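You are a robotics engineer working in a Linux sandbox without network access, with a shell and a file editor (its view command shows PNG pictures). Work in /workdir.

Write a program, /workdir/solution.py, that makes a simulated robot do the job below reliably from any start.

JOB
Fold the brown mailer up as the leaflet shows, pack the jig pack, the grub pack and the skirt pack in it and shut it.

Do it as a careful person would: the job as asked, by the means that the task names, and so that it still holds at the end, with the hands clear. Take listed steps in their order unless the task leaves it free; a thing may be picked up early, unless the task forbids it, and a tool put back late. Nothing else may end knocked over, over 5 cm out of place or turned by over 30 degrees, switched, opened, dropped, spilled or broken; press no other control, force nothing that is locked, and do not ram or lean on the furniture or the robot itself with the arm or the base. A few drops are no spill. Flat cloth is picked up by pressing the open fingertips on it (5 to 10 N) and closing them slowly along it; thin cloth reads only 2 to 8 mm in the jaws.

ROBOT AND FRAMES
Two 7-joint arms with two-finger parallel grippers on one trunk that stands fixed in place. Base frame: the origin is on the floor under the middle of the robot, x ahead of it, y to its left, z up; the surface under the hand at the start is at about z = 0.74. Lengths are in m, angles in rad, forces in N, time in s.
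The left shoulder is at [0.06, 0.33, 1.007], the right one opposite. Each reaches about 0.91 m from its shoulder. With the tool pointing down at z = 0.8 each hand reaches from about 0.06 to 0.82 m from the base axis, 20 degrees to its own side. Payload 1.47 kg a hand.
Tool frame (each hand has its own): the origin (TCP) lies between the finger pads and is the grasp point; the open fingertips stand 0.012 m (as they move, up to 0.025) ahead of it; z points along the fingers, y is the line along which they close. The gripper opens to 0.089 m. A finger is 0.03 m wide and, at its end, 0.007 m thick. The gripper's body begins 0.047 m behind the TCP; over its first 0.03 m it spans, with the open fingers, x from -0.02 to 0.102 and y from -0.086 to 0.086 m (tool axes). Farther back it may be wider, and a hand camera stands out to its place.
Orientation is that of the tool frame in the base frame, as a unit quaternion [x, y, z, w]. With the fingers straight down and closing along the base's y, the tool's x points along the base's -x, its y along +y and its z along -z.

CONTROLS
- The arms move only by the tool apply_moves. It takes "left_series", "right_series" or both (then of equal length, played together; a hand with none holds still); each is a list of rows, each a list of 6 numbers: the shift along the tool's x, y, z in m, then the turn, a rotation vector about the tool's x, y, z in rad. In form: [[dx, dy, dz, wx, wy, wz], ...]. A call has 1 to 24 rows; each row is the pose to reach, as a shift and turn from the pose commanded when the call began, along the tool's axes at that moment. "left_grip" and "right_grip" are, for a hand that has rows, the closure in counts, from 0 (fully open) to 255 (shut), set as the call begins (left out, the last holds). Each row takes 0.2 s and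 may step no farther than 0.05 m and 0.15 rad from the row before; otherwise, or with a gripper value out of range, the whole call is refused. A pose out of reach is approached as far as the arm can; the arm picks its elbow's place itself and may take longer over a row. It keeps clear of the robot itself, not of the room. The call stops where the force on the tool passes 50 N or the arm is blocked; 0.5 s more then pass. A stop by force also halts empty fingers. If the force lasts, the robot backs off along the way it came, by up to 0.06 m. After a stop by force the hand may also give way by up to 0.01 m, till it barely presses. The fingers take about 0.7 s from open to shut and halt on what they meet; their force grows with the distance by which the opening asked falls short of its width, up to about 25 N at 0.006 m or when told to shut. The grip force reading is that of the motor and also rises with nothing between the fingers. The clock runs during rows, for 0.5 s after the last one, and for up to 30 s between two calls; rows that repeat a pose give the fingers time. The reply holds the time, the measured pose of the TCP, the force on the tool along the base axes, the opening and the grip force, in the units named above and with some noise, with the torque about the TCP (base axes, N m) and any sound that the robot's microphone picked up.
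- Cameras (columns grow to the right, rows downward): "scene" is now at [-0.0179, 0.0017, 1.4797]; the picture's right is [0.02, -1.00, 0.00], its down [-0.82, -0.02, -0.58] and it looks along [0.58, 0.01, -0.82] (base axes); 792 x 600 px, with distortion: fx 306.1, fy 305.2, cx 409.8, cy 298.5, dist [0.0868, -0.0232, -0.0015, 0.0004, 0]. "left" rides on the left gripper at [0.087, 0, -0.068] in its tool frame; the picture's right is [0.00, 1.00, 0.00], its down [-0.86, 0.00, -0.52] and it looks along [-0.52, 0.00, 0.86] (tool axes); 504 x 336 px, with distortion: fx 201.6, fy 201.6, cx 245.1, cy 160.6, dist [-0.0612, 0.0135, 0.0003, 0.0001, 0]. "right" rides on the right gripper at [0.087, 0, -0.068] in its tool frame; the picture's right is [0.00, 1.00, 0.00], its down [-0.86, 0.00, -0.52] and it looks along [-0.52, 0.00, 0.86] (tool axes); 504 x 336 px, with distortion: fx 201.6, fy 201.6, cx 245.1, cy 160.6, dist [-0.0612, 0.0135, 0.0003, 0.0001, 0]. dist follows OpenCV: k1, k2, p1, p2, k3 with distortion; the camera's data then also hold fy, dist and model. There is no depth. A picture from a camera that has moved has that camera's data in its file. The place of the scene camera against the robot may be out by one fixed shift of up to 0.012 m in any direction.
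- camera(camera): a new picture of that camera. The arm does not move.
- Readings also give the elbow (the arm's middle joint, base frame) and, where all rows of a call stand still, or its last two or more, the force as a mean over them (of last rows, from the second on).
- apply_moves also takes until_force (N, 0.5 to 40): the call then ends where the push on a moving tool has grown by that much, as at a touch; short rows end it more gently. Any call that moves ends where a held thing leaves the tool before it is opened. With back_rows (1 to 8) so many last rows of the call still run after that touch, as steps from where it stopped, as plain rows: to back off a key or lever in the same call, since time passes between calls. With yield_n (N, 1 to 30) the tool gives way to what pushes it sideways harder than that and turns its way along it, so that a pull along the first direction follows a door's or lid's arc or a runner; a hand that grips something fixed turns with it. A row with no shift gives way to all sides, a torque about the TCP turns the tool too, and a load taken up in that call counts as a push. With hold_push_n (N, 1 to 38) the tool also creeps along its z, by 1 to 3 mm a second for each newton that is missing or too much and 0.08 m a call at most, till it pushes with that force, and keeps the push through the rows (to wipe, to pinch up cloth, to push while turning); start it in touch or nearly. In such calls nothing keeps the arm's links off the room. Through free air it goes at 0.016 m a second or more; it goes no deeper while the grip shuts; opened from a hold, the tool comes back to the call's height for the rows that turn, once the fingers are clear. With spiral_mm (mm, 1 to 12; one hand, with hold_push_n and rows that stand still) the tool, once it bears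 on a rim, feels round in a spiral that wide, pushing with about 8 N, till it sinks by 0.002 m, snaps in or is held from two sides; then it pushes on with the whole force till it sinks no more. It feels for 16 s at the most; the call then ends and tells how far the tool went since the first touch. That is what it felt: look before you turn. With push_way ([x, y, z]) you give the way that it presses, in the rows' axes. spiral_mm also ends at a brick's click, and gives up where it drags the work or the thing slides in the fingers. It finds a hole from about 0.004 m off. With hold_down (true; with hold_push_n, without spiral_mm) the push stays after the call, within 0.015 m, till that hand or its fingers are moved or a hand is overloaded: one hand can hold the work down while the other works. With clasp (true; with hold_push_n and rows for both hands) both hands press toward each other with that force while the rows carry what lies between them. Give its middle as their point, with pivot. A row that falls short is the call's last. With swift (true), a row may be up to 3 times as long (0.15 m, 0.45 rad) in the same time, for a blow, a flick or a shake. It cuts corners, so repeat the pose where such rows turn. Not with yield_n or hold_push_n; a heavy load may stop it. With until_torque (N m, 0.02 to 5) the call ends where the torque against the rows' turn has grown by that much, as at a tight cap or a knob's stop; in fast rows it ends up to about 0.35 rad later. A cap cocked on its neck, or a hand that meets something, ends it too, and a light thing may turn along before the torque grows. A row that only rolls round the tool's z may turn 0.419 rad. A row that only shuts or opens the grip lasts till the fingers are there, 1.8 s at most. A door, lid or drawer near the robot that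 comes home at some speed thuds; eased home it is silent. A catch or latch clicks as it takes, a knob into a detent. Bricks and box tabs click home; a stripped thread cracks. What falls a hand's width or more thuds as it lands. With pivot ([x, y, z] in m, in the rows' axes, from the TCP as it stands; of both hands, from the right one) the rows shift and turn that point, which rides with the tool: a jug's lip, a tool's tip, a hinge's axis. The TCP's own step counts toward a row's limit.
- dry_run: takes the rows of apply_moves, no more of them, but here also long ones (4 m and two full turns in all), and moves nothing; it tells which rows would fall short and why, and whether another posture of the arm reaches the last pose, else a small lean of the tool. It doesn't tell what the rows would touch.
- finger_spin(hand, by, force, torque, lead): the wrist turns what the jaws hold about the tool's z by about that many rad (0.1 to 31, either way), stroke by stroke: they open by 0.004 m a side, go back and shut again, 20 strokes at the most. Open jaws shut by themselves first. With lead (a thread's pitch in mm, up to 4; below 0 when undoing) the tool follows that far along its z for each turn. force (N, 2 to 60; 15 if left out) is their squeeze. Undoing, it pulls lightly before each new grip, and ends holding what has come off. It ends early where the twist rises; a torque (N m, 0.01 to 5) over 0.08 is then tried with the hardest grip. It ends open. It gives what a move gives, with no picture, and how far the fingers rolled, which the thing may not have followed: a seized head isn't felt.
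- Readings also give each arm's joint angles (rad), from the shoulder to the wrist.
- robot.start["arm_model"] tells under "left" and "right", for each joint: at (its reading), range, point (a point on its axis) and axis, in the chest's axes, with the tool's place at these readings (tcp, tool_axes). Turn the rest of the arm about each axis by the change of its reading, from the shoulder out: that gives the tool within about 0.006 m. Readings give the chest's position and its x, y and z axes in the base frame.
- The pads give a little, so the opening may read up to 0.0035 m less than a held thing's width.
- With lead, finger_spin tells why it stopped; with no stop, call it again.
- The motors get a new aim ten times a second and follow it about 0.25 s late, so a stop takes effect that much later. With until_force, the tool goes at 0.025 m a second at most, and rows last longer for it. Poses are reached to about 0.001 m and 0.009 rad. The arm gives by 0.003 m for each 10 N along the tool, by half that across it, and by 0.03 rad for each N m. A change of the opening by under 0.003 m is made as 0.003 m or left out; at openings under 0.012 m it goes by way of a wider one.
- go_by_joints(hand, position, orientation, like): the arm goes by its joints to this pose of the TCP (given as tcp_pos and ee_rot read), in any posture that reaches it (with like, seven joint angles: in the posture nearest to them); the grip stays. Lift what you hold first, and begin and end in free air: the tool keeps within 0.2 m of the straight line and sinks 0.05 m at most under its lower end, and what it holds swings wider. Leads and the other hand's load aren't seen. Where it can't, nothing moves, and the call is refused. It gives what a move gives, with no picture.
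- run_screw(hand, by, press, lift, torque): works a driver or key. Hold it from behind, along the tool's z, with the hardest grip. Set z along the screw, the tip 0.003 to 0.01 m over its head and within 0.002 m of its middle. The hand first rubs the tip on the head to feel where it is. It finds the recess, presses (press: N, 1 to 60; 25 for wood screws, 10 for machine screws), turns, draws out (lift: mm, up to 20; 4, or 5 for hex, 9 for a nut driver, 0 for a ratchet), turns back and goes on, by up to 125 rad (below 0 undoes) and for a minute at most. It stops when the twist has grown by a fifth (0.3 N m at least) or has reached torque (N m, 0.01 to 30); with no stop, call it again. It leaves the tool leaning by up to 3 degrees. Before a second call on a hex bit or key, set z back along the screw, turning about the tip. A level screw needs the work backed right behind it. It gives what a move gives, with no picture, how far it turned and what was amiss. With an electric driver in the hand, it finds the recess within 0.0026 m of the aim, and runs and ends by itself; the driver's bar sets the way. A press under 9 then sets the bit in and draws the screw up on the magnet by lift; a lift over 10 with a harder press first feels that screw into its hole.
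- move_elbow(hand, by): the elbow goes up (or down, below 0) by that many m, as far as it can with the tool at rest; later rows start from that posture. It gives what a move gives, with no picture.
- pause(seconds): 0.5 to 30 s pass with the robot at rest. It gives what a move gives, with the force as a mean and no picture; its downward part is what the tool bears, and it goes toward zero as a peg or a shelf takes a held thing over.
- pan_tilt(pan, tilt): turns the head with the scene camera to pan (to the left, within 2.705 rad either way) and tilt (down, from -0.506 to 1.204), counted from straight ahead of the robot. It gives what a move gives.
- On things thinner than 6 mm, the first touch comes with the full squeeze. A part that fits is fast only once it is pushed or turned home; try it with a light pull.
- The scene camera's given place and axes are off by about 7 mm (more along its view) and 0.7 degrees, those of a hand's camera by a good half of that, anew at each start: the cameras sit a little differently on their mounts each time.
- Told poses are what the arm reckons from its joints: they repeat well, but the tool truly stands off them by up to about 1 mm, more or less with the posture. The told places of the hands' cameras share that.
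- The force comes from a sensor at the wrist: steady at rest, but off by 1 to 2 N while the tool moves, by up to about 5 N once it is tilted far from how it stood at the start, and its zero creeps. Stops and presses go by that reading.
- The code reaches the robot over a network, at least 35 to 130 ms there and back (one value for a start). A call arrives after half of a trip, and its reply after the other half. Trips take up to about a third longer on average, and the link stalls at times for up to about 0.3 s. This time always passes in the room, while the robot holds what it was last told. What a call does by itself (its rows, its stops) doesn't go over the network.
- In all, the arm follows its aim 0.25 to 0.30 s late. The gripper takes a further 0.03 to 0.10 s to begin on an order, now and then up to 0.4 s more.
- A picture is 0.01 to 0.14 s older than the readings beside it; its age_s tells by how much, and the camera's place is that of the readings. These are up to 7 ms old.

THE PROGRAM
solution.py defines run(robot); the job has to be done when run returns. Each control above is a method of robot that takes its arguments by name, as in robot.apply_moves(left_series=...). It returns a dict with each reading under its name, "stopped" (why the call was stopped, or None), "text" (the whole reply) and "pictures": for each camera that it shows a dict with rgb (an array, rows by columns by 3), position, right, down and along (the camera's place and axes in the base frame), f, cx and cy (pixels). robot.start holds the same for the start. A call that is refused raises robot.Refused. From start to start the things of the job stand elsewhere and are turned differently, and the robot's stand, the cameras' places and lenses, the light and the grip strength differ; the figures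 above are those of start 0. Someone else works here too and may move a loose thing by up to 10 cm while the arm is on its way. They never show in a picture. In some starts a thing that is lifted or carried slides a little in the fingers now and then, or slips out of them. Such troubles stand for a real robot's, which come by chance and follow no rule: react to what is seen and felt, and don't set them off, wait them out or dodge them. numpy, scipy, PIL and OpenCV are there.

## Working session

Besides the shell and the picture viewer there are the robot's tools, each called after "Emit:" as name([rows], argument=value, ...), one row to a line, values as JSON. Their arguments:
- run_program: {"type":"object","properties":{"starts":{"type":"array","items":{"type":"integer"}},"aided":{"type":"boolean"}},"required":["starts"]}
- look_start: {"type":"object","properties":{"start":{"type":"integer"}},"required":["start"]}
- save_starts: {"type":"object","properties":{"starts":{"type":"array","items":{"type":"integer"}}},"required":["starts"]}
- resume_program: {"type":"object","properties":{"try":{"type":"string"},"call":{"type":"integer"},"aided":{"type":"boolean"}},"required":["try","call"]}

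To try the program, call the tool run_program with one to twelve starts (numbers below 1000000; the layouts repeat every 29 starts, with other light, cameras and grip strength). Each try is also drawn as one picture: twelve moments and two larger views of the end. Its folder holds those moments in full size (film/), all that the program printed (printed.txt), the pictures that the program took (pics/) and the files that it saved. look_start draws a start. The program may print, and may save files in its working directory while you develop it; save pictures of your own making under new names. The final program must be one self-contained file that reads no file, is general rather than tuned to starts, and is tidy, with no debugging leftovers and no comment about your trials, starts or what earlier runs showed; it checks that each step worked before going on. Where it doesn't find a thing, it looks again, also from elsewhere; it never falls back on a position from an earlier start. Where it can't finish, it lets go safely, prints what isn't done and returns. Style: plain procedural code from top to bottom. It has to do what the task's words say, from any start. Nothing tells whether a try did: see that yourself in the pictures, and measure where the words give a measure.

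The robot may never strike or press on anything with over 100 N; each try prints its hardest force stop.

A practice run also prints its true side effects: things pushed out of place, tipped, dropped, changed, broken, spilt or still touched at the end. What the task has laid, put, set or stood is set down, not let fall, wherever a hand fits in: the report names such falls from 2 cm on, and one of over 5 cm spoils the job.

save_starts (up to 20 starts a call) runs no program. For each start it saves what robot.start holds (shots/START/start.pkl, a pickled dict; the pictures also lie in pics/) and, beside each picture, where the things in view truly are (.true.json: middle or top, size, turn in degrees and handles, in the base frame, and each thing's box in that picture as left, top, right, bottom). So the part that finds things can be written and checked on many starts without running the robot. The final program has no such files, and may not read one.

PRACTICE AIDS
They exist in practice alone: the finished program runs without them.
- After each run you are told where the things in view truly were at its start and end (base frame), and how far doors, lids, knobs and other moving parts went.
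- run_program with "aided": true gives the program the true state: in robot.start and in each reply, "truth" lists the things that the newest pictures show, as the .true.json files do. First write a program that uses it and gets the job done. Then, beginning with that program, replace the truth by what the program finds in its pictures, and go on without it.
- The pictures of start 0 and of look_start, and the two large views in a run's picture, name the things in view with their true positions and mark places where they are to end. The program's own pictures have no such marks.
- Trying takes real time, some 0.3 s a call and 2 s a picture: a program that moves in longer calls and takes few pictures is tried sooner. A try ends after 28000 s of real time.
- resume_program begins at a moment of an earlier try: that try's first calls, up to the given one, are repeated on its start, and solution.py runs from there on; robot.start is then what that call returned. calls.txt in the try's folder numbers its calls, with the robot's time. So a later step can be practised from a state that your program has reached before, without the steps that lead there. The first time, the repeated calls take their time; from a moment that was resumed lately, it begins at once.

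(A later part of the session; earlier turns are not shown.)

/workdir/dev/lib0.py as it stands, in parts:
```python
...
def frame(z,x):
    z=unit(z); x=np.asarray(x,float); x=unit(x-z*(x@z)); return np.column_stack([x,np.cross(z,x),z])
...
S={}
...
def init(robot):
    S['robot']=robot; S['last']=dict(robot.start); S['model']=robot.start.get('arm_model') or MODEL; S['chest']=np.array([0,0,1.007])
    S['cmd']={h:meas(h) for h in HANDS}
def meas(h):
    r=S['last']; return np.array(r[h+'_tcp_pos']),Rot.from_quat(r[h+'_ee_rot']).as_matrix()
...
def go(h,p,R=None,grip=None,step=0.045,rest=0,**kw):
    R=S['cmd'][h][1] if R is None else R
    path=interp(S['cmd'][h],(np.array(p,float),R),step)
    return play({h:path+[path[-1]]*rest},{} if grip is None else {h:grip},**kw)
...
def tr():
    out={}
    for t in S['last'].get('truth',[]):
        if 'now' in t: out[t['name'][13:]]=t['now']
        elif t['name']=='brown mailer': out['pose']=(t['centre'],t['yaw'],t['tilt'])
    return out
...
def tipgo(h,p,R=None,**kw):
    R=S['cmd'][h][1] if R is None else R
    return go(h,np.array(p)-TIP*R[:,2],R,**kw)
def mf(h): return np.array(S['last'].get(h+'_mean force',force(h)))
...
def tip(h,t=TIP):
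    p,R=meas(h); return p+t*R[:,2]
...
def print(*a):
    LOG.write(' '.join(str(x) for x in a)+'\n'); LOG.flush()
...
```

```bash
cd /workdir; ls; ls dev runs; cat dev/lib0.py; echo ------; cat dev/exp.py
```

```text
dev
pics
runs
shots
solution.py
start0
dev:
a.png
exp.py
kin.py
lib0.py
m0.png
m1.png
vis.py

runs:
002_start1
003_start1
004_start1
005_start1
006_start1
007_start1
008_start1
009_start1
010_start1
011_start1
012_start1
013_start1
014_start1
015_start1
016_start1
017_start1
018_start1
import numpy as np, cv2, json, os
from scipy.spatial.transform import Rotation as Rot
np.set_printoptions(precision=4,suppress=True,linewidth=200)
HANDS=('left','right')
def unit(v):
    v=np.asarray(v,float); return v/np.linalg.norm(v)
def frame(z,x):
    z=unit(z); x=np.asarray(x,float); x=unit(x-z*(x@z)); return np.column_stack([x,np.cross(z,x),z])
def rotm(a,t):
    K=np.array([[0,-a[2],a[1]],[a[2],0,-a[0]],[-a[1],a[0],0]]); return np.eye(3)+np.sin(t)*K+(1-np.cos(t))*K@K
def rotvec(R): return Rot.from_matrix(R).as_rotvec()
S={}
def fk(h,q):
    M=S['model'][h]; chest=S['chest']
    R=np.eye(3); t=np.zeros(3); P=[];A=[]
    for i in range(7):
        a=unit(M['axis'][i]); p=np.array(M['point'][i])
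        P.append(R@p+t+chest); A.append(R@a)
        Ri=rotm(a,q[i]-M['at'][i]); t=t+R@(p-Ri@p); R=R@Ri
    return R@np.array(M['tcp'])+t+chest, R@np.array(M['tool_axes']).T, np.array(P),np.array(A)
def ik(h,pose,j3=0.0):
    p,R=pose; sg=-1 if h=='left' else 1
    sh=np.array(S['model'][h]['point'][0])+S['chest']
    w=p-0.247*R[:,2]-sh; head=np.arctan2(w[1],w[0])
    q=np.array([sg*head-j3*0.8,0.4,j3,1.7,0,1.0,0])
    _,R0,_,_=fk(h,q); d=R0.T@R; q[6]=sg*np.arctan2(d[1,0],d[0,0])
    free=[0,1,3,4,5,6]
    for it in range(100):
        p0,R0,P,A=fk(h,q); e=np.r_[p-p0,0.3*rotvec(R@R0.T)]
        if np.linalg.norm(e)<1e-4: break
        J=np.vstack([np.cross(A,p0-P).T,0.3*A.T])[:,free]
        dq=J.T@np.linalg.solve(J@J.T+1e-4*np.eye(6),e); q[free]+=dq*min(1,0.3/np.abs(dq).max())
    q[[4,6]]=(q[[4,6]]+np.pi)%(2*np.pi)-np.pi
    return q,np.linalg.norm(e)
def init(robot):
    S['robot']=robot; S['last']=dict(robot.start); S['model']=robot.start.get('arm_model') or MODEL; S['chest']=np.array([0,0,1.007])
    S['cmd']={h:meas(h) for h in HANDS}
def meas(h):
    r=S['last']; return np.array(r[h+'_tcp_pos']),Rot.from_quat(r[h+'_ee_rot']).as_matrix()
def force(h): return np.array(S['last'][h+'_ft_force'])
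def note(r):
    S['last']=r
    for k,v in r.items():
        if k not in('text','pictures','truth','stopped','time_s','chest position','chest axes','head pan, tilt') and not k.startswith(('left_','right_')) and 'joints allow' not in k and not k.startswith('stop'): print('   NOTE',k,':',v)
    if r['stopped']: print('   STOP',r['stopped'][:100])
    return r
def interp(a,b,step=0.045,turn=0.14):
    rv=rotvec(a[1].T@b[1])
    n=int(max(1,np.ceil(np.linalg.norm(b[0]-a[0])/step),np.ceil(np.linalg.norm(rv)/turn)))
    return [(a[0]+(b[0]-a[0])*k/n,a[1]@Rot.from_rotvec(rv*k/n).as_matrix()) for k in range(1,n+1)]
def play(paths,grip={},**kw):
    n=max(len(p) for p in paths.values())
    paths={h:list(p)+[p[-1]]*(n-len(p)) for h,p in paths.items()}
    for i in range(0,n,24):
        a={}
        for h,p in paths.items():
            p0,R0=S['cmd'][h]
            a[h+'_series']=[[float(x) for x in np.r_[R0.T@(q-p0),rotvec(R0.T@R)]] for q,R in p[i:i+24]]
            if h in grip: a[h+'_grip']=int(grip[h])
        r=note(S['robot'].apply_moves(**a,**kw))
        if r['stopped'] or any('out of reach' in k for k in r) or 'hold_push_n' in kw:
            for h in paths: S['cmd'][h]=meas(h)
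            return r
        for h,p in paths.items(): S['cmd'][h]=p[i:i+24][-1]
    return r
def go(h,p,R=None,grip=None,step=0.045,rest=0,**kw):
    R=S['cmd'][h][1] if R is None else R
    path=interp(S['cmd'][h],(np.array(p,float),R),step)
    return play({h:path+[path[-1]]*rest},{} if grip is None else {h:grip},**kw)
def jump(h,p,R,j3=0.0):
    q,e=ik(h,(np.array(p,float),R),j3)
    r=note(S['robot'].go_by_joints(hand=h,position=[float(x) for x in p],orientation=[float(x) for x in Rot.from_matrix(R).as_quat()],like=[float(x) for x in q]))
    S['cmd'][h]=(np.array(p,float),R)
    print('jump',h,q,round(e,4),r[h+'_joint angles'],meas(h)[0]-p)
    return r
def angles(cam='scene'):
    r=S['robot'].camera(camera=cam); out={}
    for t in r.get('truth',[]):
        if 'now' in t: out[t['name'][13:]]=t['now']
        elif t['name']=='brown mailer': out['pose']=(t['centre'],t['yaw'],t['tilt'])
    return out

def tr():
    out={}
    for t in S['last'].get('truth',[]):
        if 'now' in t: out[t['name'][13:]]=t['now']
        elif t['name']=='brown mailer': out['pose']=(t['centre'],t['yaw'],t['tilt'])
    return out
TIP=0.0242
def tipgo(h,p,R=None,**kw):
    R=S['cmd'][h][1] if R is None else R
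    return go(h,np.array(p)-TIP*R[:,2],R,**kw)
def mf(h): return np.array(S['last'].get(h+'_mean force',force(h)))
def press(h,F,d=(0,0,-1),k=2500.,mx=0.02,f0=0):
    d=unit(d); tot=0
    for i in range(10):
        f=-(mf(h)-f0)@d
        if f>F*0.88 or tot>=mx: break
        s=min(0.004,(F-f)/k); tot+=s
        go(h,S['cmd'][h][0]+d*s,step=0.002,rest=2)
    return tot
def tip(h,t=TIP):
    p,R=meas(h); return p+t*R[:,2]
LOG=open('log.txt','w')
def print(*a):
    LOG.write(' '.join(str(x) for x in a)+'\n'); LOG.flush()
import time
def qs(h): return np.array(S['last'][h+'_joint angles'])
def defl(h):
    p,R=meas(h); return np.r_[p-S['cmd'][h][0],rotvec(R@S['cmd'][h][1].T)]
def rec(h):
    print('REC',h,list(map(float,qs(h))),list(map(float,np.round(defl(h),5))),list(map(float,mf(h))),S['last'][h+'_ft_torque'])
def press3(h,F):
    for i in range(8):
        e=np.array([0,0,F])-mf(h); rec(h)
        if abs(e[2])<0.12*F and np.hypot(*e[:2])<1.0: break
        go(h,S['cmd'][h][0]-np.clip(e*[1/2500,1/2500,1/1500],-0.005,0.005),step=0.003,rest=2)
MODEL={'left': {'at': [1.32121, -0.36774, -0.78714, 2.13454, -0.26861, 1.2816, -2.49792], 'range': [[-3.05433, 3.05433], [-2.02458, 2.05949], [-3.05433, 3.05433], [-0.05236, 3.15905], [-3.05433, 3.05433], [-1.65806, 3.10669], [-3.05433, 3.05433]], 'point': [[0.06, 0.33, 0.0], [0.06, 0.33, 0.0], [0.034, 0.4321, 0.2734], [0.0786, 0.4077, 0.2867], [0.37, 0.2135, 0.2611], [0.37, 0.2135, 0.2611], [0.4307, 0.1676, 0.1642]], 'axis': [[0.0, 0.0, -1.0], [0.969, 0.247, 0.0], [0.0888, -0.3484, -0.9331], [0.5207, 0.8149, -0.2547], [-0.7652, 0.5778, 0.2841], [0.6025, 0.7981, -0.0001], [-0.0008, 0.0008, 1.0]], 'slides': [False, False, False, False, False, False, False], 'tcp': [0.4308, 0.1675, 0.0144], 'tool_axes': [[-1.0, 0.003, -0.0008], [0.003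, 1.0, -0.0008], [0.0008, -0.0008, -1.0]]}, 'right': {'at': [0.64455, -0.18378, -0.39078, 2.09527, -0.07435, 1.21772, -2.85588], 'range': [[-3.05433, 3.05433], [-2.02458, 2.05949], [-3.05433, 3.05433], [-0.05236, 3.15905], [-3.05433, 3.05433], [-1.65806, 3.10669], [-3.05433, 3.05433]], 'point': [[0.06, -0.33, 0.0], [0.06, -0.33, 0.0], [0.0172, -0.3622, 0.2881], [0.0674, -0.3495, 0.2969], [0.403, -0.257, 0.251], [0.403, -0.257, 0.251], [0.4759, -0.2356, 0.1539]], 'axis': [[0.0, 0.0, 1.0], [-0.6008, 0.7994, 0.0], [-0.1461, -0.1098, 0.9832], [-0.2561, 0.9641, 0.0696], [0.9003, 0.2641, -0.346], [-0.2816, 0.9595, -0.0001], [-0.0001, -0.0002, -1.0]], 'slides': [False, False, False, False, False, False, False], 'tcp': [0.4759, -0.2356, 0.0041], 'tool_axes': [[-1.0, 0.0002, 0.0001], [0.0002, 1.0, -0.0001], [-0.0001, -0.0002, -1.0]]}}
------
def run(robot):
    init(robot); t0=time.time()
    print(robot.start.keys())
    robot.camera(camera='scene'); S['last']=robot.pause(seconds=0.5)
    v=0.04
    L=0.0735
    def E(th):
        th=np.radians(th); return np.array([-L*np.cos(th)-0.0015*np.sin(th),0,L*np.sin(th)-0.0015*np.cos(th)])
    for name,Rl,g in (('pad',frame([0.10,0,-1],[0,1,0]),100),('back',frame([0,0,-1],[0,1,0]),255)):
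        if g==255: o=-TIP*Rl[:,2]+[-0.006,0,0]
        else: o=-0.022*Rl[:,2]+Rl[:,1]*0.027*np.sign(Rl[0,1])+[0,0,0.0005]
        def tg(p,**kw):
            go('left',p+o,Rl,**kw); return meas('left')[0]-o
        C=np.r_[tr()['pose'][0][:2],0.74]
        tg(C+[-0.143,v,0.02],grip=g,rest=1)
        m=tg(C+[-0.143,v,-0.002],step=0.006,rest=2); print(name,m-C,mf('left'),S['last']['left_width'])
        z=m[2]-0.74+0.0002
        tg(C+[-0.143,v,z])
        for u in (-0.140,-0.138,-0.136,-0.134,-0.132):
            p0=C+[u,v,z]
            m=tg(p0,step=0.002,rest=1); print(m-C,mf('left'),mf('right'),tr().get('pose'))
            if mf('left')[0]<(-9 if g==255 else -5): break
        for th in (2,5,8):
            m=tg(p0+E(th)-E(0),step=0.003,rest=1); print('  ',th,m-C,mf('left'),tr().get('front wall'))
        if g==255: break
        p0=p0+E(th)-E(0)
        for k in range(9):
            if tr().get('front wall')<2: break
            p0=p0-[0.0007,0,0]; m=tg(p0,rest=2); print('   ease',m-C,mf('left'),tr().get('front wall'))
        tg(C+[-0.15,v,0.02])
    for th in (12,16,20,30,40,50):
        m=tg(p0+E(th)-E(0),step=0.004,rest=2); print('  ',th,m-C,mf('left'),tr().get('front wall'))
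        if tr().get('front wall')<5: return
    C=np.r_[tr()['pose'][0][:2],0.74]
    H=C+[-0.0665,v,0.0015]
    def back():
        tipgo('left',H+[-0.085,0,0.035],step=0.02,rest=1); a=tr().get('front wall'); S['last']=robot.pause(seconds=2); print('   free',a,tr().get('front wall'),mf('left'))
    for th in (70,90,110,130):
        t=np.radians(th)
        if th<=90: p=H+E(th)+[-0.007,0,-0.008]
        else: p=H+0.06*np.array([-np.cos(t),0,np.sin(t)])+[-0.0075,0,0]
        tipgo('left',p,step=0.015,rest=3); print(th,tip('left')-C,mf('left'),tr().get('front wall'))
        if th>=90: back()
    robot.camera(camera='left');robot.camera(camera='scene')
    print('real',time.time()-t0,S['last']['time_s'])
```

View /workdir/start0/pics/000_scene.png

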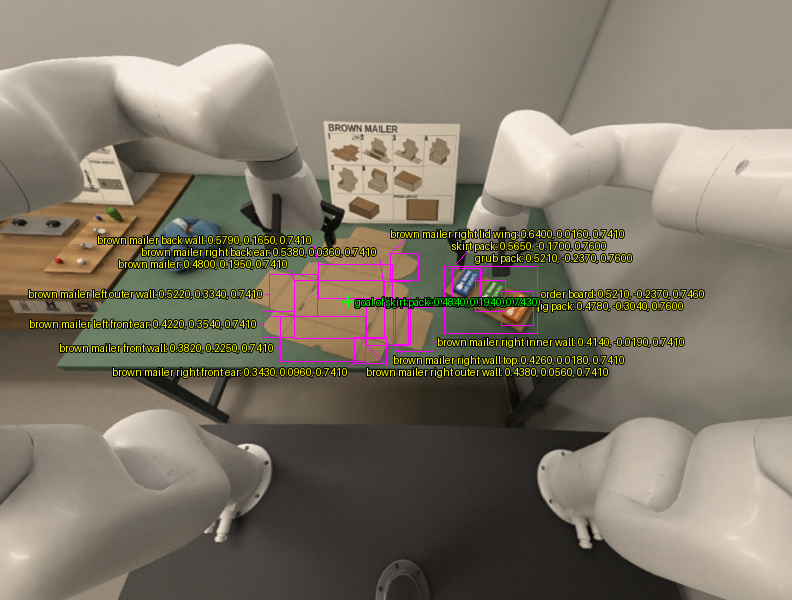

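```bash
cd /workdir; cat runs/018_start1/log.txt; cat runs/018_start1/calls.txt | head -60; ls runs/002_start1/pics runs/003_start1/pics runs/004_start1/pics; cat dev/vis.py; ls pics
```

```text
dict_keys(['stopped', 'text', 'time_s', 'left_tcp_pos', 'left_ee_rot', 'left_ft_force', 'left_mean force', 'left_ft_torque', 'left_width', 'left_grasp_force', 'left_joint angles', 'left_elbow', 'right_tcp_pos', 'right_ee_rot', 'right_ft_force', 'right_mean force', 'right_ft_torque', 'right_width', 'right_grasp_force', 'right_joint angles', 'right_elbow', "right joints allow a turn about the tool's z of", 'chest position', 'chest axes', 'head pan, tilt', 'truth', 'pictures', 'arm_model'])
pad [-0.143   0.0399  0.    ] [-1.57  0.01  4.36] 0.0544
[-0.1395  0.0404  0.0003] [-0.3  0.4 -0.2] [-0.7 -0.5 21.7] ([0.477, 0.171, 0.741], -90.0, 0)
[-0.139   0.0403  0.0002] [-2.7  0.8  0.5] [-0.7 -0.3 21.6] ([0.477, 0.171, 0.741], -90.0, 0)
[-0.1388  0.0403 -0.0001] [-4.7  0.9  2. ] [-0.6 -0.4 21.6] ([0.477, 0.171, 0.741], -90.0, 0)
[-0.1381  0.04   -0.0003] [-7.8  1.   4.4] [-0.3 -0.3 21.4] ([0.477, 0.171, 0.741], -90.0, 0)
   2 [-0.1382  0.0403  0.0004] [-7.2  0.3 -0.8] 0.6
   5 [-0.1377  0.0407  0.0053] [-6.  -0.3 -0.6] 4.2
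   8 [-0.1374  0.0408  0.008 ] [-6.7 -0.3 -1.7] 6.4
   ease [-0.1375  0.0408  0.008 ] [-5.87 -0.4  -1.58] 6.4
   ease [-0.1374  0.041   0.009 ] [-4.6  -0.26 -1.61] 7.0
   ease [-0.1374  0.041   0.009 ] [-4.5  -0.29 -1.68] 7.0
   ease [-0.1364  0.0403  0.0111] [-0.56  0.22 -0.08] 0.1
back [-0.1426  0.0403  0.    ] [-1.35  0.58  5.31] 0.0
[-0.1399  0.0409  0.0004] [ 0.   0.4 -0.4] [ 0.   0.2 21.2] ([0.477, 0.171, 0.741], -90.0, 0)
[-0.1388  0.0405  0.0004] [-2.7  0.3  0.7] [ 0.2  0.2 21.2] ([0.477, 0.171, 0.741], -90.0, 0)
[-0.1361  0.04    0.0023] [-2.8  0.2  5.5] [ 0.1  0.3 21.2] ([0.477, 0.171, 0.741], -90.0, 0)
[-0.1348  0.0397  0.0026] [-4.1  0.7  6.7] [ 0.2  0.4 21.2] ([0.477, 0.171, 0.741], -90.0, 0)
[-0.1323  0.0401  0.0028] [-4.4 -0.4  7.5] [ 0.3  0.4 21.1] ([0.477, 0.171, 0.741], -90.0, 0)
   2 [-0.1313  0.0398  0.003 ] [0.2 0.1 0.4] -0.0
   5 [-0.132   0.0399  0.0067] [0.1 0.  0. ] -0.0
   8 [-0.1314  0.0404  0.0105] [-0.2  0.1  0. ] -0.0
   12 [-0.1308  0.0403  0.0156] [ 0.04 -0.04  0.24] -0.0
1 5.8 s go_by_joints
2 8.4 s go_by_joints
3 10.0 s apply_moves
4 11.8 s apply_moves
5 13.3 s apply_moves
6 14.7 s apply_moves
7 16.2 s apply_moves
8 17.4 s apply_moves
9 18.7 s apply_moves
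10 19.9 s apply_moves
11 20.0 s camera
12 21.1 s pause
13 22.9 s apply_moves
14 24.8 s apply_moves
15 25.6 s apply_moves
16 26.9 s apply_moves
17 28.1 s apply_moves
18 29.4 s apply_moves
19 30.6 s apply_moves
20 31.7 s apply_moves
21 32.9 s apply_moves
22 34.2 s apply_moves
23 35.4 s apply_moves
24 36.7 s apply_moves
25 37.9 s apply_moves
26 39.2 s apply_moves
27 40.1 s apply_moves
28 41.1 s apply_moves
29 43.0 s apply_moves
30 43.9 s apply_moves
31 45.1 s apply_moves
32 46.4 s apply_moves
33 47.6 s apply_moves
34 48.8 s apply_moves
35 50.1 s apply_moves
36 51.1 s apply_moves
37 52.4 s apply_moves
38 53.6 s apply_moves
39 55.1 s apply_moves
runs/002_start1/pics:
000_left.json
000_left.png
000_right.json
000_right.png
000_scene.json
000_scene.png
003_right.json
003_right.png
006_right.json
006_right.png
008_right.json
008_right.png
009_scene.json
009_scene.png

runs/003_start1/pics:
000_left.json
000_left.png
000_right.json
000_right.png
000_scene.json
000_scene.png
003_left.json
003_left.png
006_left.json
006_left.png
009_left.json
009_left.png
012_left.json
012_left.png
014_left.json
014_left.png
016_left.json
016_left.png
018_left.json
018_left.png
021_left.json
021_left.png
023_left.json
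023_left.png
025_left.json
025_left.png
029_right.json
029_right.png
031_right.json
031_right.png
037_right.json
037_right.png

runs/004_start1/pics:
000_left.json
000_left.png
000_right.json
000_right.png
000_scene.json
000_scene.png
007_right.json
007_right.png
011_right.json
011_right.png
014_right.json
014_right.png
019_right.json
019_right.png
022_right.json
022_right.png
026_right.json
026_right.png
027_scene.json
027_scene.png
import cv2,json,numpy as np,glob
def load(f):
    c=json.load(open(f.replace('.png','.json'))); c={k:(np.array(v) if isinstance(v,list) else v) for k,v in c.items()}
    c['rgb']=cv2.imread(f)[:,:,::-1].copy(); return c
def project(c,P):
    d=np.asarray(P,float)-c['position']; z=d@c['along']; x=d@c['right']/z; y=d@c['down']/z
    k1,k2,p1,p2,k3=c['dist']; r2=x*x+y*y; g=1+k1*r2+k2*r2**2+k3*r2**3
    xd=x*g+2*p1*x*y+p2*(r2+2*x*x); yd=y*g+p1*(r2+2*y*y)+2*p2*x*y
    uv=np.stack([c['cx']+c['f']*xd,c['cy']+c['fy']*yd],-1)
    uv[(z<=0.01)|(r2>3.2)]=-1e4
    return uv
def ortho(c,x0,x1,y0,y1,z,res):
    xs=np.arange(x1,x0,-res); ys=np.arange(y1,y0,-res)
    X,Y=np.meshgrid(xs,ys,indexing='ij'); P=np.stack([X,Y,np.full_like(X,z)],-1)
    uv=project(c,P).astype(np.float32)
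    return cv2.remap(c['rgb'],uv[...,0],uv[...,1],cv2.INTER_CUBIC),uv
```

```bash
cd /workdir; python -c "
from PIL import Image
import glob
fs=sorted(glob.glob('runs/003_start1/pics/0[0-3]*_*.png'))[3:]
W=Image.new('RGB',(504*4,336*4))
for i,f in enumerate(fs[:16]): W.paste(Image.open(f),(504*(i%4),336*(i//4)))
W.save('dev/m0.png'); print(fs)"
```

```text
['runs/003_start1/pics/003_left.png', 'runs/003_start1/pics/006_left.png', 'runs/003_start1/pics/009_left.png', 'runs/003_start1/pics/012_left.png', 'runs/003_start1/pics/014_left.png', 'runs/003_start1/pics/016_left.png', 'runs/003_start1/pics/018_left.png', 'runs/003_start1/pics/021_left.png', 'runs/003_start1/pics/023_left.png', 'runs/003_start1/pics/025_left.png', 'runs/003_start1/pics/029_right.png', 'runs/003_start1/pics/031_right.png', 'runs/003_start1/pics/037_right.png']
```

View /workdir/dev/m0.png

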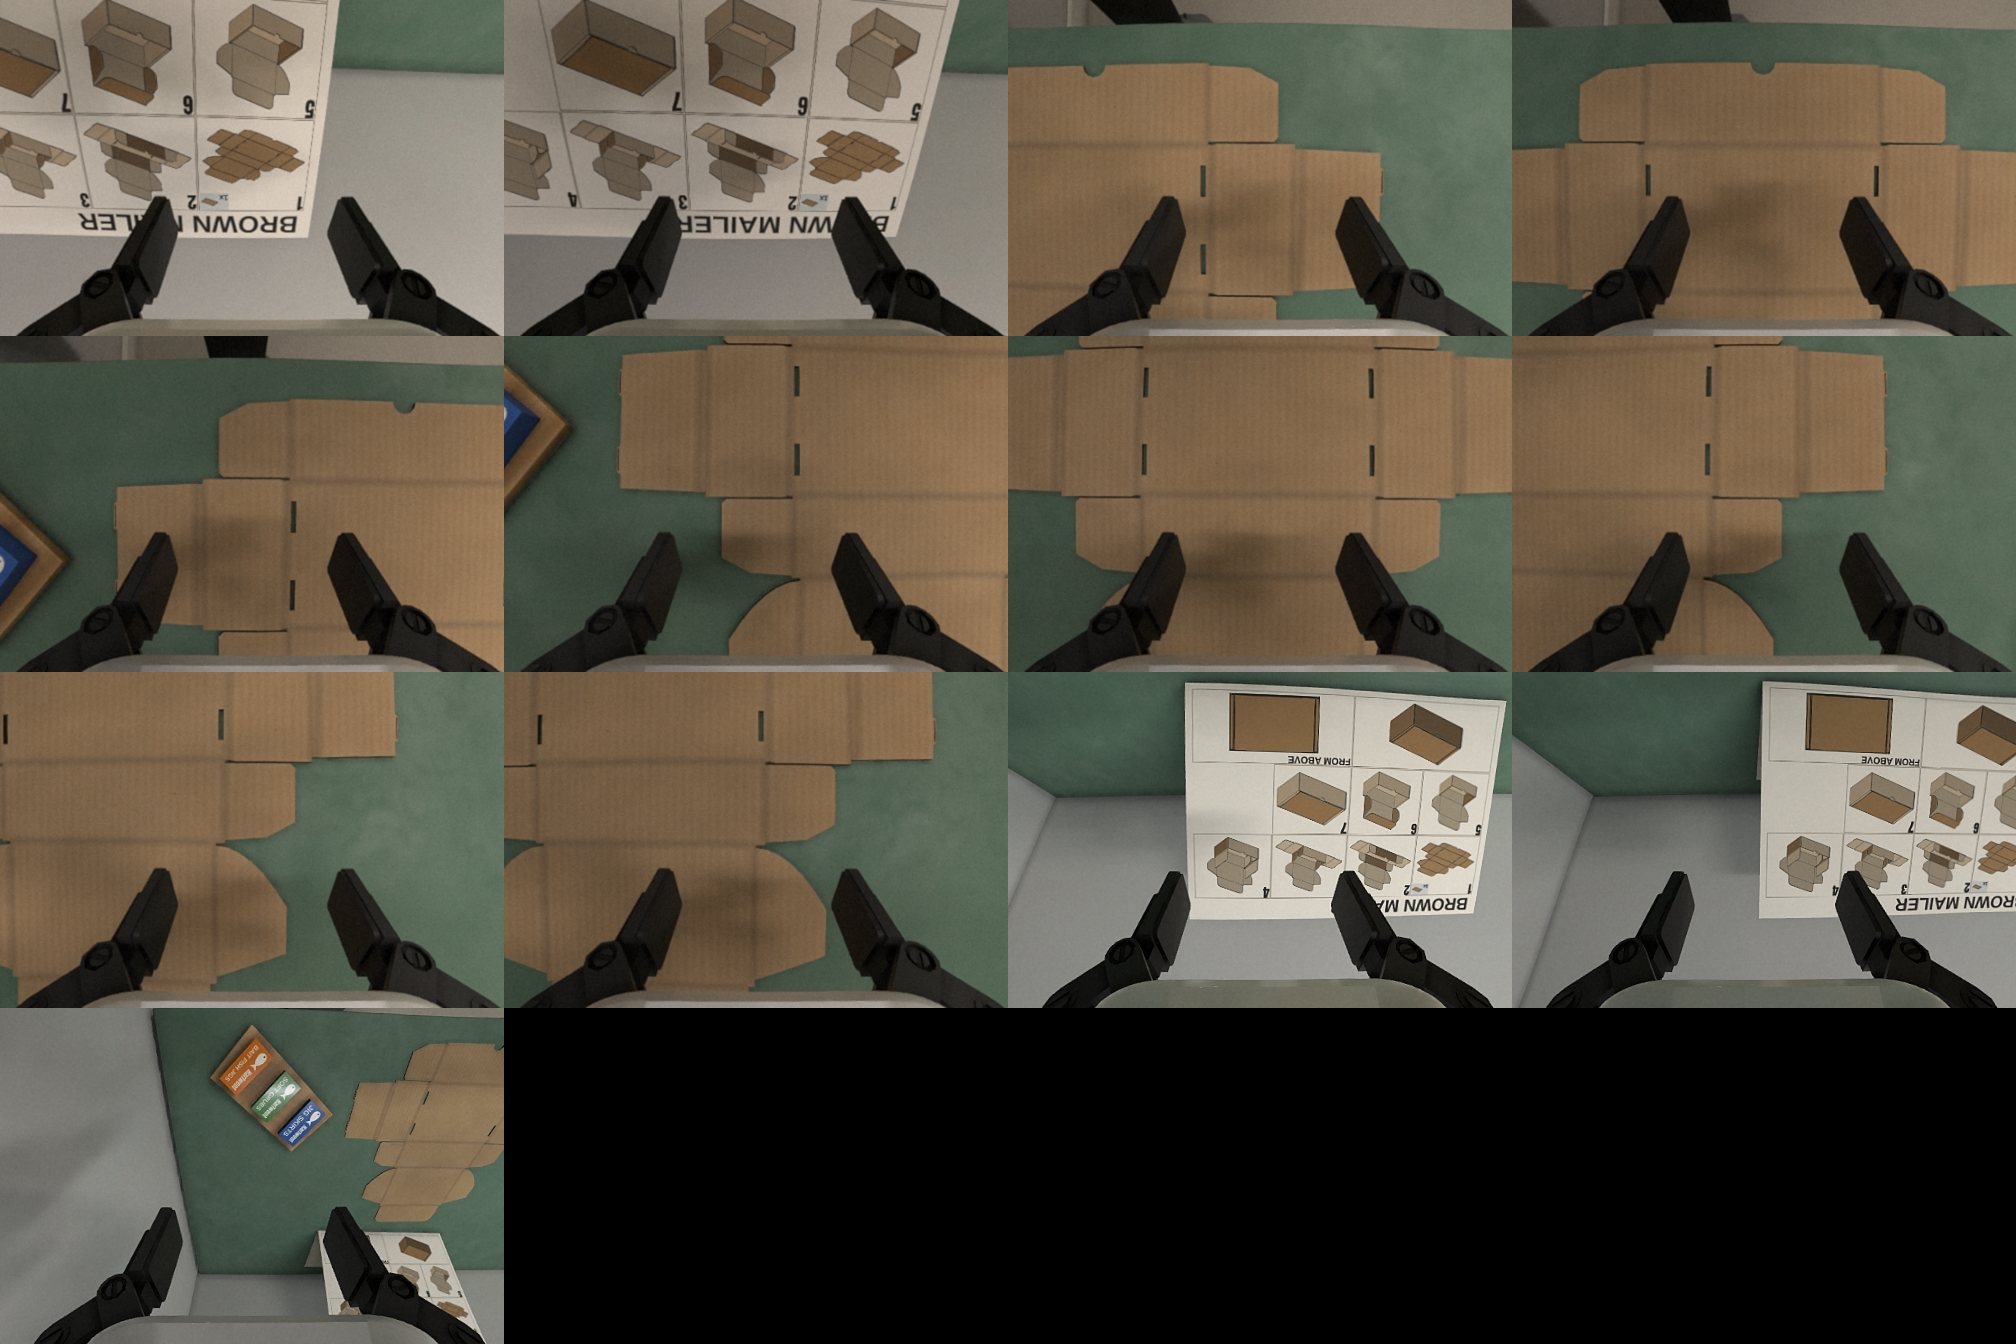

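```bash
cd /workdir; cat > dev/exp.py <<'EOF'
def run(robot):
    init(robot); t0=time.time()
    robot.camera(camera='scene'); S['last']=robot.pause(seconds=0.5)
    v=0.04
    L=0.0735
    def E(th):
        th=np.radians(th); return np.array([-L*np.cos(th)-0.0015*np.sin(th),0,L*np.sin(th)-0.0015*np.cos(th)])
    Rl=frame([0.10,0,-1],[0,1,0]); g=100
    o=-0.022*Rl[:,2]+Rl[:,1]*0.027*np.sign(Rl[0,1])+[0,0,0.0005]
    def tg(p,**kw):
        go('left',p+o,Rl,**kw); return meas('left')[0]-o
    C=np.r_[tr()['pose'][0][:2],0.74]
    tg(C+[-0.143,v,0.02],grip=g,rest=1)
    m=tg(C+[-0.143,v,-0.002],step=0.006,rest=2); print(m-C,mf('left'),S['last']['left_width'])
    z=m[2]-0.74+0.0002
    tg(C+[-0.143,v,z])
    for u in (-0.139,-0.136,-0.134,-0.133,-0.132,-0.131):
        p0=C+[u,v,z]
        m=tg(p0,step=0.002,rest=1); print(m-C,mf('left'),mf('right'),tr().get('pose'))
        if mf('left')[0]<-8.5: break
    ex=np.zeros(3)
    for th in (4,8,12,16,20,25,30,40,50,60):
        m=tg(p0+E(th)-E(0)+ex,step=0.003,rest=2); a=tr().get('front wall'); f=mf('left')
        e=E(a); M=-(e[0]*-f[2]-e[2]*-f[0])
        print('  ',th,m-C,f,a,'M',round(M,3),tr().get('pose'))
        if th>10 and a<3: return
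        ex[0]+=np.clip((9+f[0])/2500,-0.001,0.002) if th<30 else 0
    C=np.r_[tr()['pose'][0][:2],0.74]
    H=C+[-0.0665,v,0.0015]
    def back(th):
        t=np.radians(th)
        for d in (10,20,30,40,60):
            t=np.radians(th-d)
            m=tg(H+0.06*np.array([-np.cos(t),0,np.sin(t)])+[-0.0015,0,0],step=0.015,rest=2); print('      back',th-d,mf('left'),tr().get('front wall'))
            if tr().get('front wall')>th-d+6: break
        a=tr().get('front wall'); S['last']=robot.pause(seconds=3); print('   free',a,tr().get('front wall'),mf('left'))
    for th in (70,80,90,100,110,120,130):
        t=np.radians(th)
        p=H+0.06*np.array([-np.cos(t),0,np.sin(t)])+[-0.0015,0,0]
        m=tg(p,step=0.015,rest=3); print(th,m-H,mf('left'),tr().get('front wall'))
        if th in (90,110,130): back(th)
    robot.camera(camera='left');robot.camera(camera='scene')
    print('real',time.time()-t0,S['last']['time_s'])
EOF
cat dev/lib0.py dev/exp.py > solution.py
```

```text
(no output)
```

Emit:
resume_program(try="runs/017_start1", call=10, aided=true)

```text
start 1: the program ran to its end; ended at 90 s after 46 calls; force stops 0; side effects: lure box is still touched; picture: runs/019_start1/film.png
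truly, at the start (base frame, m): brown mailer middle [0.476, 0.17, 0.741], turned -90.0 degrees; jig pack middle [0.393, -0.323, 0.76], turned -45.0 degrees; brown mailer inside top [0.48, 0.17, 0.743], turned -90.0 degrees; grub pack middle [0.446, -0.263, 0.76], turned -42.0 degrees; skirt pack middle [0.499, -0.204, 0.76], turned -38.0 degrees; order board middle [0.446, -0.263, 0.746], turned -42.0 degrees; brown mailer front wall middle [0.373, 0.17, 0.741], turned to 0.0 degrees (shut 90.0, open 0.0); brown mailer right front ear middle [0.374, 0.035, 0.741], turned to -0.0 degrees (shut 90.0, open 0.0); brown mailer left front ear middle [0.374, 0.305, 0.741], turned to -0.0 degrees (shut 90.0, open 0.0); brown mailer back wall middle [0.579, 0.17, 0.741], turned to -0.0 degrees (shut 90.0, open 0.0); brown mailer right outer wall middle [0.476, 0.025, 0.741], turned to 0.0 degrees (shut 90.0, open 0.0); brown mailer left outer wall middle [0.476, 0.315, 0.741], turned to 0.0 degrees (shut 90.0, open 0.0); brown mailer right inner wall middle [0.476, -0.054, 0.741], turned to 0.0 degrees (shut 90.0, open 0.0); brown mailer right wall top middle [0.476, -0.015, 0.741], turned to 0.0 degrees (shut 90.0, open 0.0); brown mailer left wall top middle [0.476, 0.355, 0.741], turned to 0.0 degrees (shut 90.0, open 0.0); brown mailer right back ear middle [0.578, 0.035, 0.741], turned to 0.0 degrees (shut 90.0, open 0.0)
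truly, at the end (base frame, m): brown mailer middle [0.482, 0.171, 0.741], turned -90.0 degrees; jig pack middle [0.393, -0.323, 0.76], turned -45.0 degrees; brown mailer inside top [0.486, 0.171, 0.743], turned -90.0 degrees; grub pack middle [0.446, -0.263, 0.76], turned -42.0 degrees; skirt pack middle [0.499, -0.204, 0.76], turned -38.0 degrees; brown mailer back wall middle [0.586, 0.17, 0.741], turned to 0.0 degrees (shut 90.0, open 0.0); brown mailer front wall middle [0.383, 0.171, 0.757], turned to 25.2 degrees (shut 90.0, open 0.0); brown mailer left front ear middle [0.385, 0.307, 0.756], turned to -0.0 degrees (shut 90.0, open 0.0); brown mailer left outer wall middle [0.484, 0.316, 0.742], turned to 0.0 degrees (shut 90.0, open 0.0); brown mailer left back ear middle [0.585, 0.305, 0.742], turned to 0.0 degrees (shut 90.0, open 0.0); brown mailer right back ear middle [0.583, 0.035, 0.742], turned to 0.0 degrees (shut 90.0, open 0.0); brown mailer right outer wall middle [0.481, 0.026, 0.742], turned to 0.0 degrees (shut 90.0, open 0.0); brown mailer lid middle [0.687, 0.169, 0.741], turned to -0.0 degrees (shut 90.0, open 0.0); brown mailer left wall top middle [0.484, 0.355, 0.742], turned to -0.0 degrees (shut 90.0, open 0.0); brown mailer right front ear middle [0.383, 0.036, 0.756], turned to -0.0 degrees (shut 90.0, open 0.0); brown mailer right wall top middle [0.481, -0.014, 0.742], turned to -0.0 degrees (shut 90.0, open 0.0)
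truly, parts that move: brown mailer front wall turns from 90 (shut) to 0 (open) degrees: 0 at the start, 0 to 51 on the way, 25.2 at the end; brown mailer right front ear turns from 90 (shut) to 0 (open) degrees: -0 at the start, -0 to -0 on the way, -0 at the end; brown mailer left front ear turns from 90 (shut) to 0 (open) degrees: -0 at the start, -0 to -0 on the way, -0 at the end; brown mailer back wall turns from 90 (shut) to 0 (open) degrees: -0 at the start, -0 to 0.1 on the way, 0 at the end; brown mailer right outer wall turns from 90 (shut) to 0 (open) degrees: 0 at the start, 0 to 0 on the way, 0 at the end; brown mailer left outer wall turns from 90 (shut) to 0 (open) degrees: 0 at the start, 0 to 0 on the way, 0 at the end; brown mailer right inner wall turns from 90 (shut) to 0 (open) degrees: 0 at the start, 0 to 0 on the way, 0 at the end; brown mailer right wall top turns from 90 (shut) to 0 (open) degrees: 0 at the start, 0 to 0 on the way, -0 at the end
```

```bash
cd /workdir; cat $(ls -d runs/* | tail -1)/log.txt
```

```text
[-0.1428  0.0405 -0.0001] [-1.16  2.16  5.56] 0.0544
[-0.1395  0.0406  0.0003] [-1.4  0.9 -0.2] [-0.6 -0.4 21.6] ([0.477, 0.171, 0.741], -90.0, 0)
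[-0.1385  0.0406  0.0002] [-5.5  1.3  2.6] [-0.6 -0.3 21.4] ([0.477, 0.171, 0.741], -90.0, 0)
[-0.138   0.0407 -0.0002] [-8.4  1.4  4.6] [-0.2 -0.2 21.3] ([0.477, 0.171, 0.741], -90.0, 0)
[-0.1378  0.0407 -0.0003] [-9.1  1.6  5.4] [-0.2 -0.1 21.3] ([0.477, 0.171, 0.741], -90.0, 0)
   4 [-0.1377  0.0409  0.0032] [-8.06  0.8  -0.78] 2.6 M 0.072 ([0.477, 0.171, 0.741], -90.0, 0)
   8 [-0.1365  0.0412  0.0078] [-7.99  0.42 -1.05] 6.2 M 0.128 ([0.478, 0.172, 0.741], -90.0, 0)
   12 [-0.1358  0.0414  0.0126] [-7.62  2.18 -1.59] 10.1 M 0.202 ([0.478, 0.172, 0.741], -90.0, 0)
   16 [-0.1344  0.0412  0.0171] [-8.31  1.98 -1.96] 13.5 M 0.271 ([0.478, 0.171, 0.742], -90.0, 0)
   20 [-0.1326  0.0416  0.0225] [-7.71  1.86 -1.89] 17.8 M 0.295 ([0.478, 0.172, 0.742], -90.0, 0)
   25 [-0.13    0.0413  0.0284] [-8.95  2.32 -0.75] 22.9 M 0.295 ([0.478, 0.172, 0.741], -90.0, 0)
   30 [-0.1269  0.0414  0.0346] [-7.94  1.89 -0.69] 28.4 M 0.312 ([0.479, 0.172, 0.741], -90.0, 0)
   40 [-0.119   0.0413  0.0459] [-7.93  2.07  1.36] 39.1 M 0.28 ([0.479, 0.171, 0.741], -90.0, 0)
   50 [-0.1083  0.0412  0.0568] [-6.83  1.64  1.94] 51.0 M 0.292 ([0.479, 0.171, 0.741], -90.0, 0)
   60 [-0.0952  0.0404  0.0645] [-0.86  0.35  0.57] 25.3 M -0.012 ([0.479, 0.171, 0.741], -90.0, 0)
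70 [-0.0221  0.0005  0.0563] [0.15 0.21 0.02] 25.3
80 [-0.0121  0.0004  0.0589] [ 0.22 -0.04 -0.24] 25.3
90 [-0.0017  0.0004  0.0597] [-1.04  0.42 -0.58] 25.3
      back 80 [-0.19 -0.02 -0.41] 25.3
      back 70 [-0.08  0.18  0.09] 25.3
      back 60 [-0.24  0.01 -0.36] 25.3
      back 50 [-0.39  0.06 -0.18] 25.3
      back 30 [-0.18 -0.11 -0.47] 25.3
   free 25.3 25.3 [-0.23 -0.1  -0.32]
100 [0.004  0.0001 0.0551] [-10.    -0.36  -2.45] 25.3
110 [ 0.0116 -0.0003  0.0539] [-18.    -1.03   2.48] 25.3
      back 100 [-8.5  -1.95 -3.14] 25.3
      back 90 [-1.04  0.53  0.33] 25.3
      back 80 [-0.1   0.11 -0.19] 25.3
      back 70 [-0.48  0.1   0.02] 25.3
      back 50 [-0.48 -0.03 -0.17] 25.3
   free 25.3 25.3 [-0.55  0.21 -0.21]
120 [ 0.0186 -0.0013  0.0482] [-23.34  -1.41   2.68] 25.3
130 [ 0.0275 -0.      0.0385] [-16.65  -1.14  -5.12] 25.2
      back 120 [ -9.46  -1.2  -12.41] 25.2
      back 110 [ -4.85   0.87 -15.79] 25.2
      back 100 [ -3.04   1.43 -17.72] 25.2
      back 90 [-2.03  0.75 -0.4 ] 25.2
      back 70 [-0.29  0.27 -0.12] 25.2
   free 25.2 25.2 [-0.22  0.43  0.05]
real 126.0778067111969 89.3
```

```bash
cd /workdir; cat runs/019_start1/calls.txt | sed -n 10,34p; cat > dev/exp.py <<'EOF'
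def run(robot):
    init(robot); t0=time.time()
    robot.camera(camera='scene'); S['last']=robot.pause(seconds=0.5)
    print(tr(),tip('left'),tip('right'))
    v=0.05
    Rl=frame([0,0,-1],[0,1,0])
    C=np.r_[tr()['pose'][0][:2],0.74]
    H=C+[-0.0665,v,0.0015]
    go('left',meas('left')[0]+[-0.03,0,0.02])
    tipgo('left',H+[-0.085,0,0.06],Rl,grip=255)
    tipgo('left',H+[-0.085,0,0.015],Rl)
    def pos(th,r=0.055):
        t=np.radians(th)
        if th>90: return H+r*np.array([-np.cos(t),0,np.sin(t)])+[-0.0075,0,0]
        return H+np.array([-0.0735*np.cos(t)-0.0075,0,0.0735*np.sin(t)-0.012])
    def to(th,tag=''):
        tipgo('left',pos(th),step=0.015,rest=2); a=tr().get('front wall'); f=mf('left'); t=np.radians(a)
        q=tip('left')-H+[0.006,0,0]
        if th<=90: q=0.0735*np.array([-np.cos(t),0,np.sin(t)])
        print(tag,th,q,f,a,'M',round(q[0]*f[2]-q[2]*f[0],3),tr().get('pose')); return a
    def back(th):
        for d in (8,16,24,32,40,50,60):
            if to(th-d,'      back')>th-d+5: break
        a=tr().get('front wall'); S['last']=robot.pause(seconds=3); print('   free',a,tr().get('front wall'),mf('left'))
    for th in (35,50,60,70,80,90,100,110,120,130,140):
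        to(th)
        if th in (70,90,120,140): back(th)
    S['last']=robot.pause(seconds=10); print(tr())
    print('real',time.time()-t0,S['last']['time_s'])
EOF
cat dev/lib0.py dev/exp.py > solution.py
```

```text
10 19.9 s apply_moves
11 20.0 s camera
12 21.2 s pause
13 22.8 s apply_moves
14 24.8 s apply_moves
15 25.6 s apply_moves
16 27.1 s apply_moves
17 28.3 s apply_moves
18 29.6 s apply_moves
19 30.6 s apply_moves
20 32.1 s apply_moves
21 33.5 s apply_moves
22 35.0 s apply_moves
23 36.4 s apply_moves
24 37.9 s apply_moves
25 39.5 s apply_moves
26 41.2 s apply_moves
27 43.2 s apply_moves
28 45.3 s apply_moves
29 47.3 s apply_moves
30 48.8 s apply_moves
31 50.2 s apply_moves
32 51.7 s apply_moves
33 52.9 s apply_moves
34 54.2 s apply_moves
```

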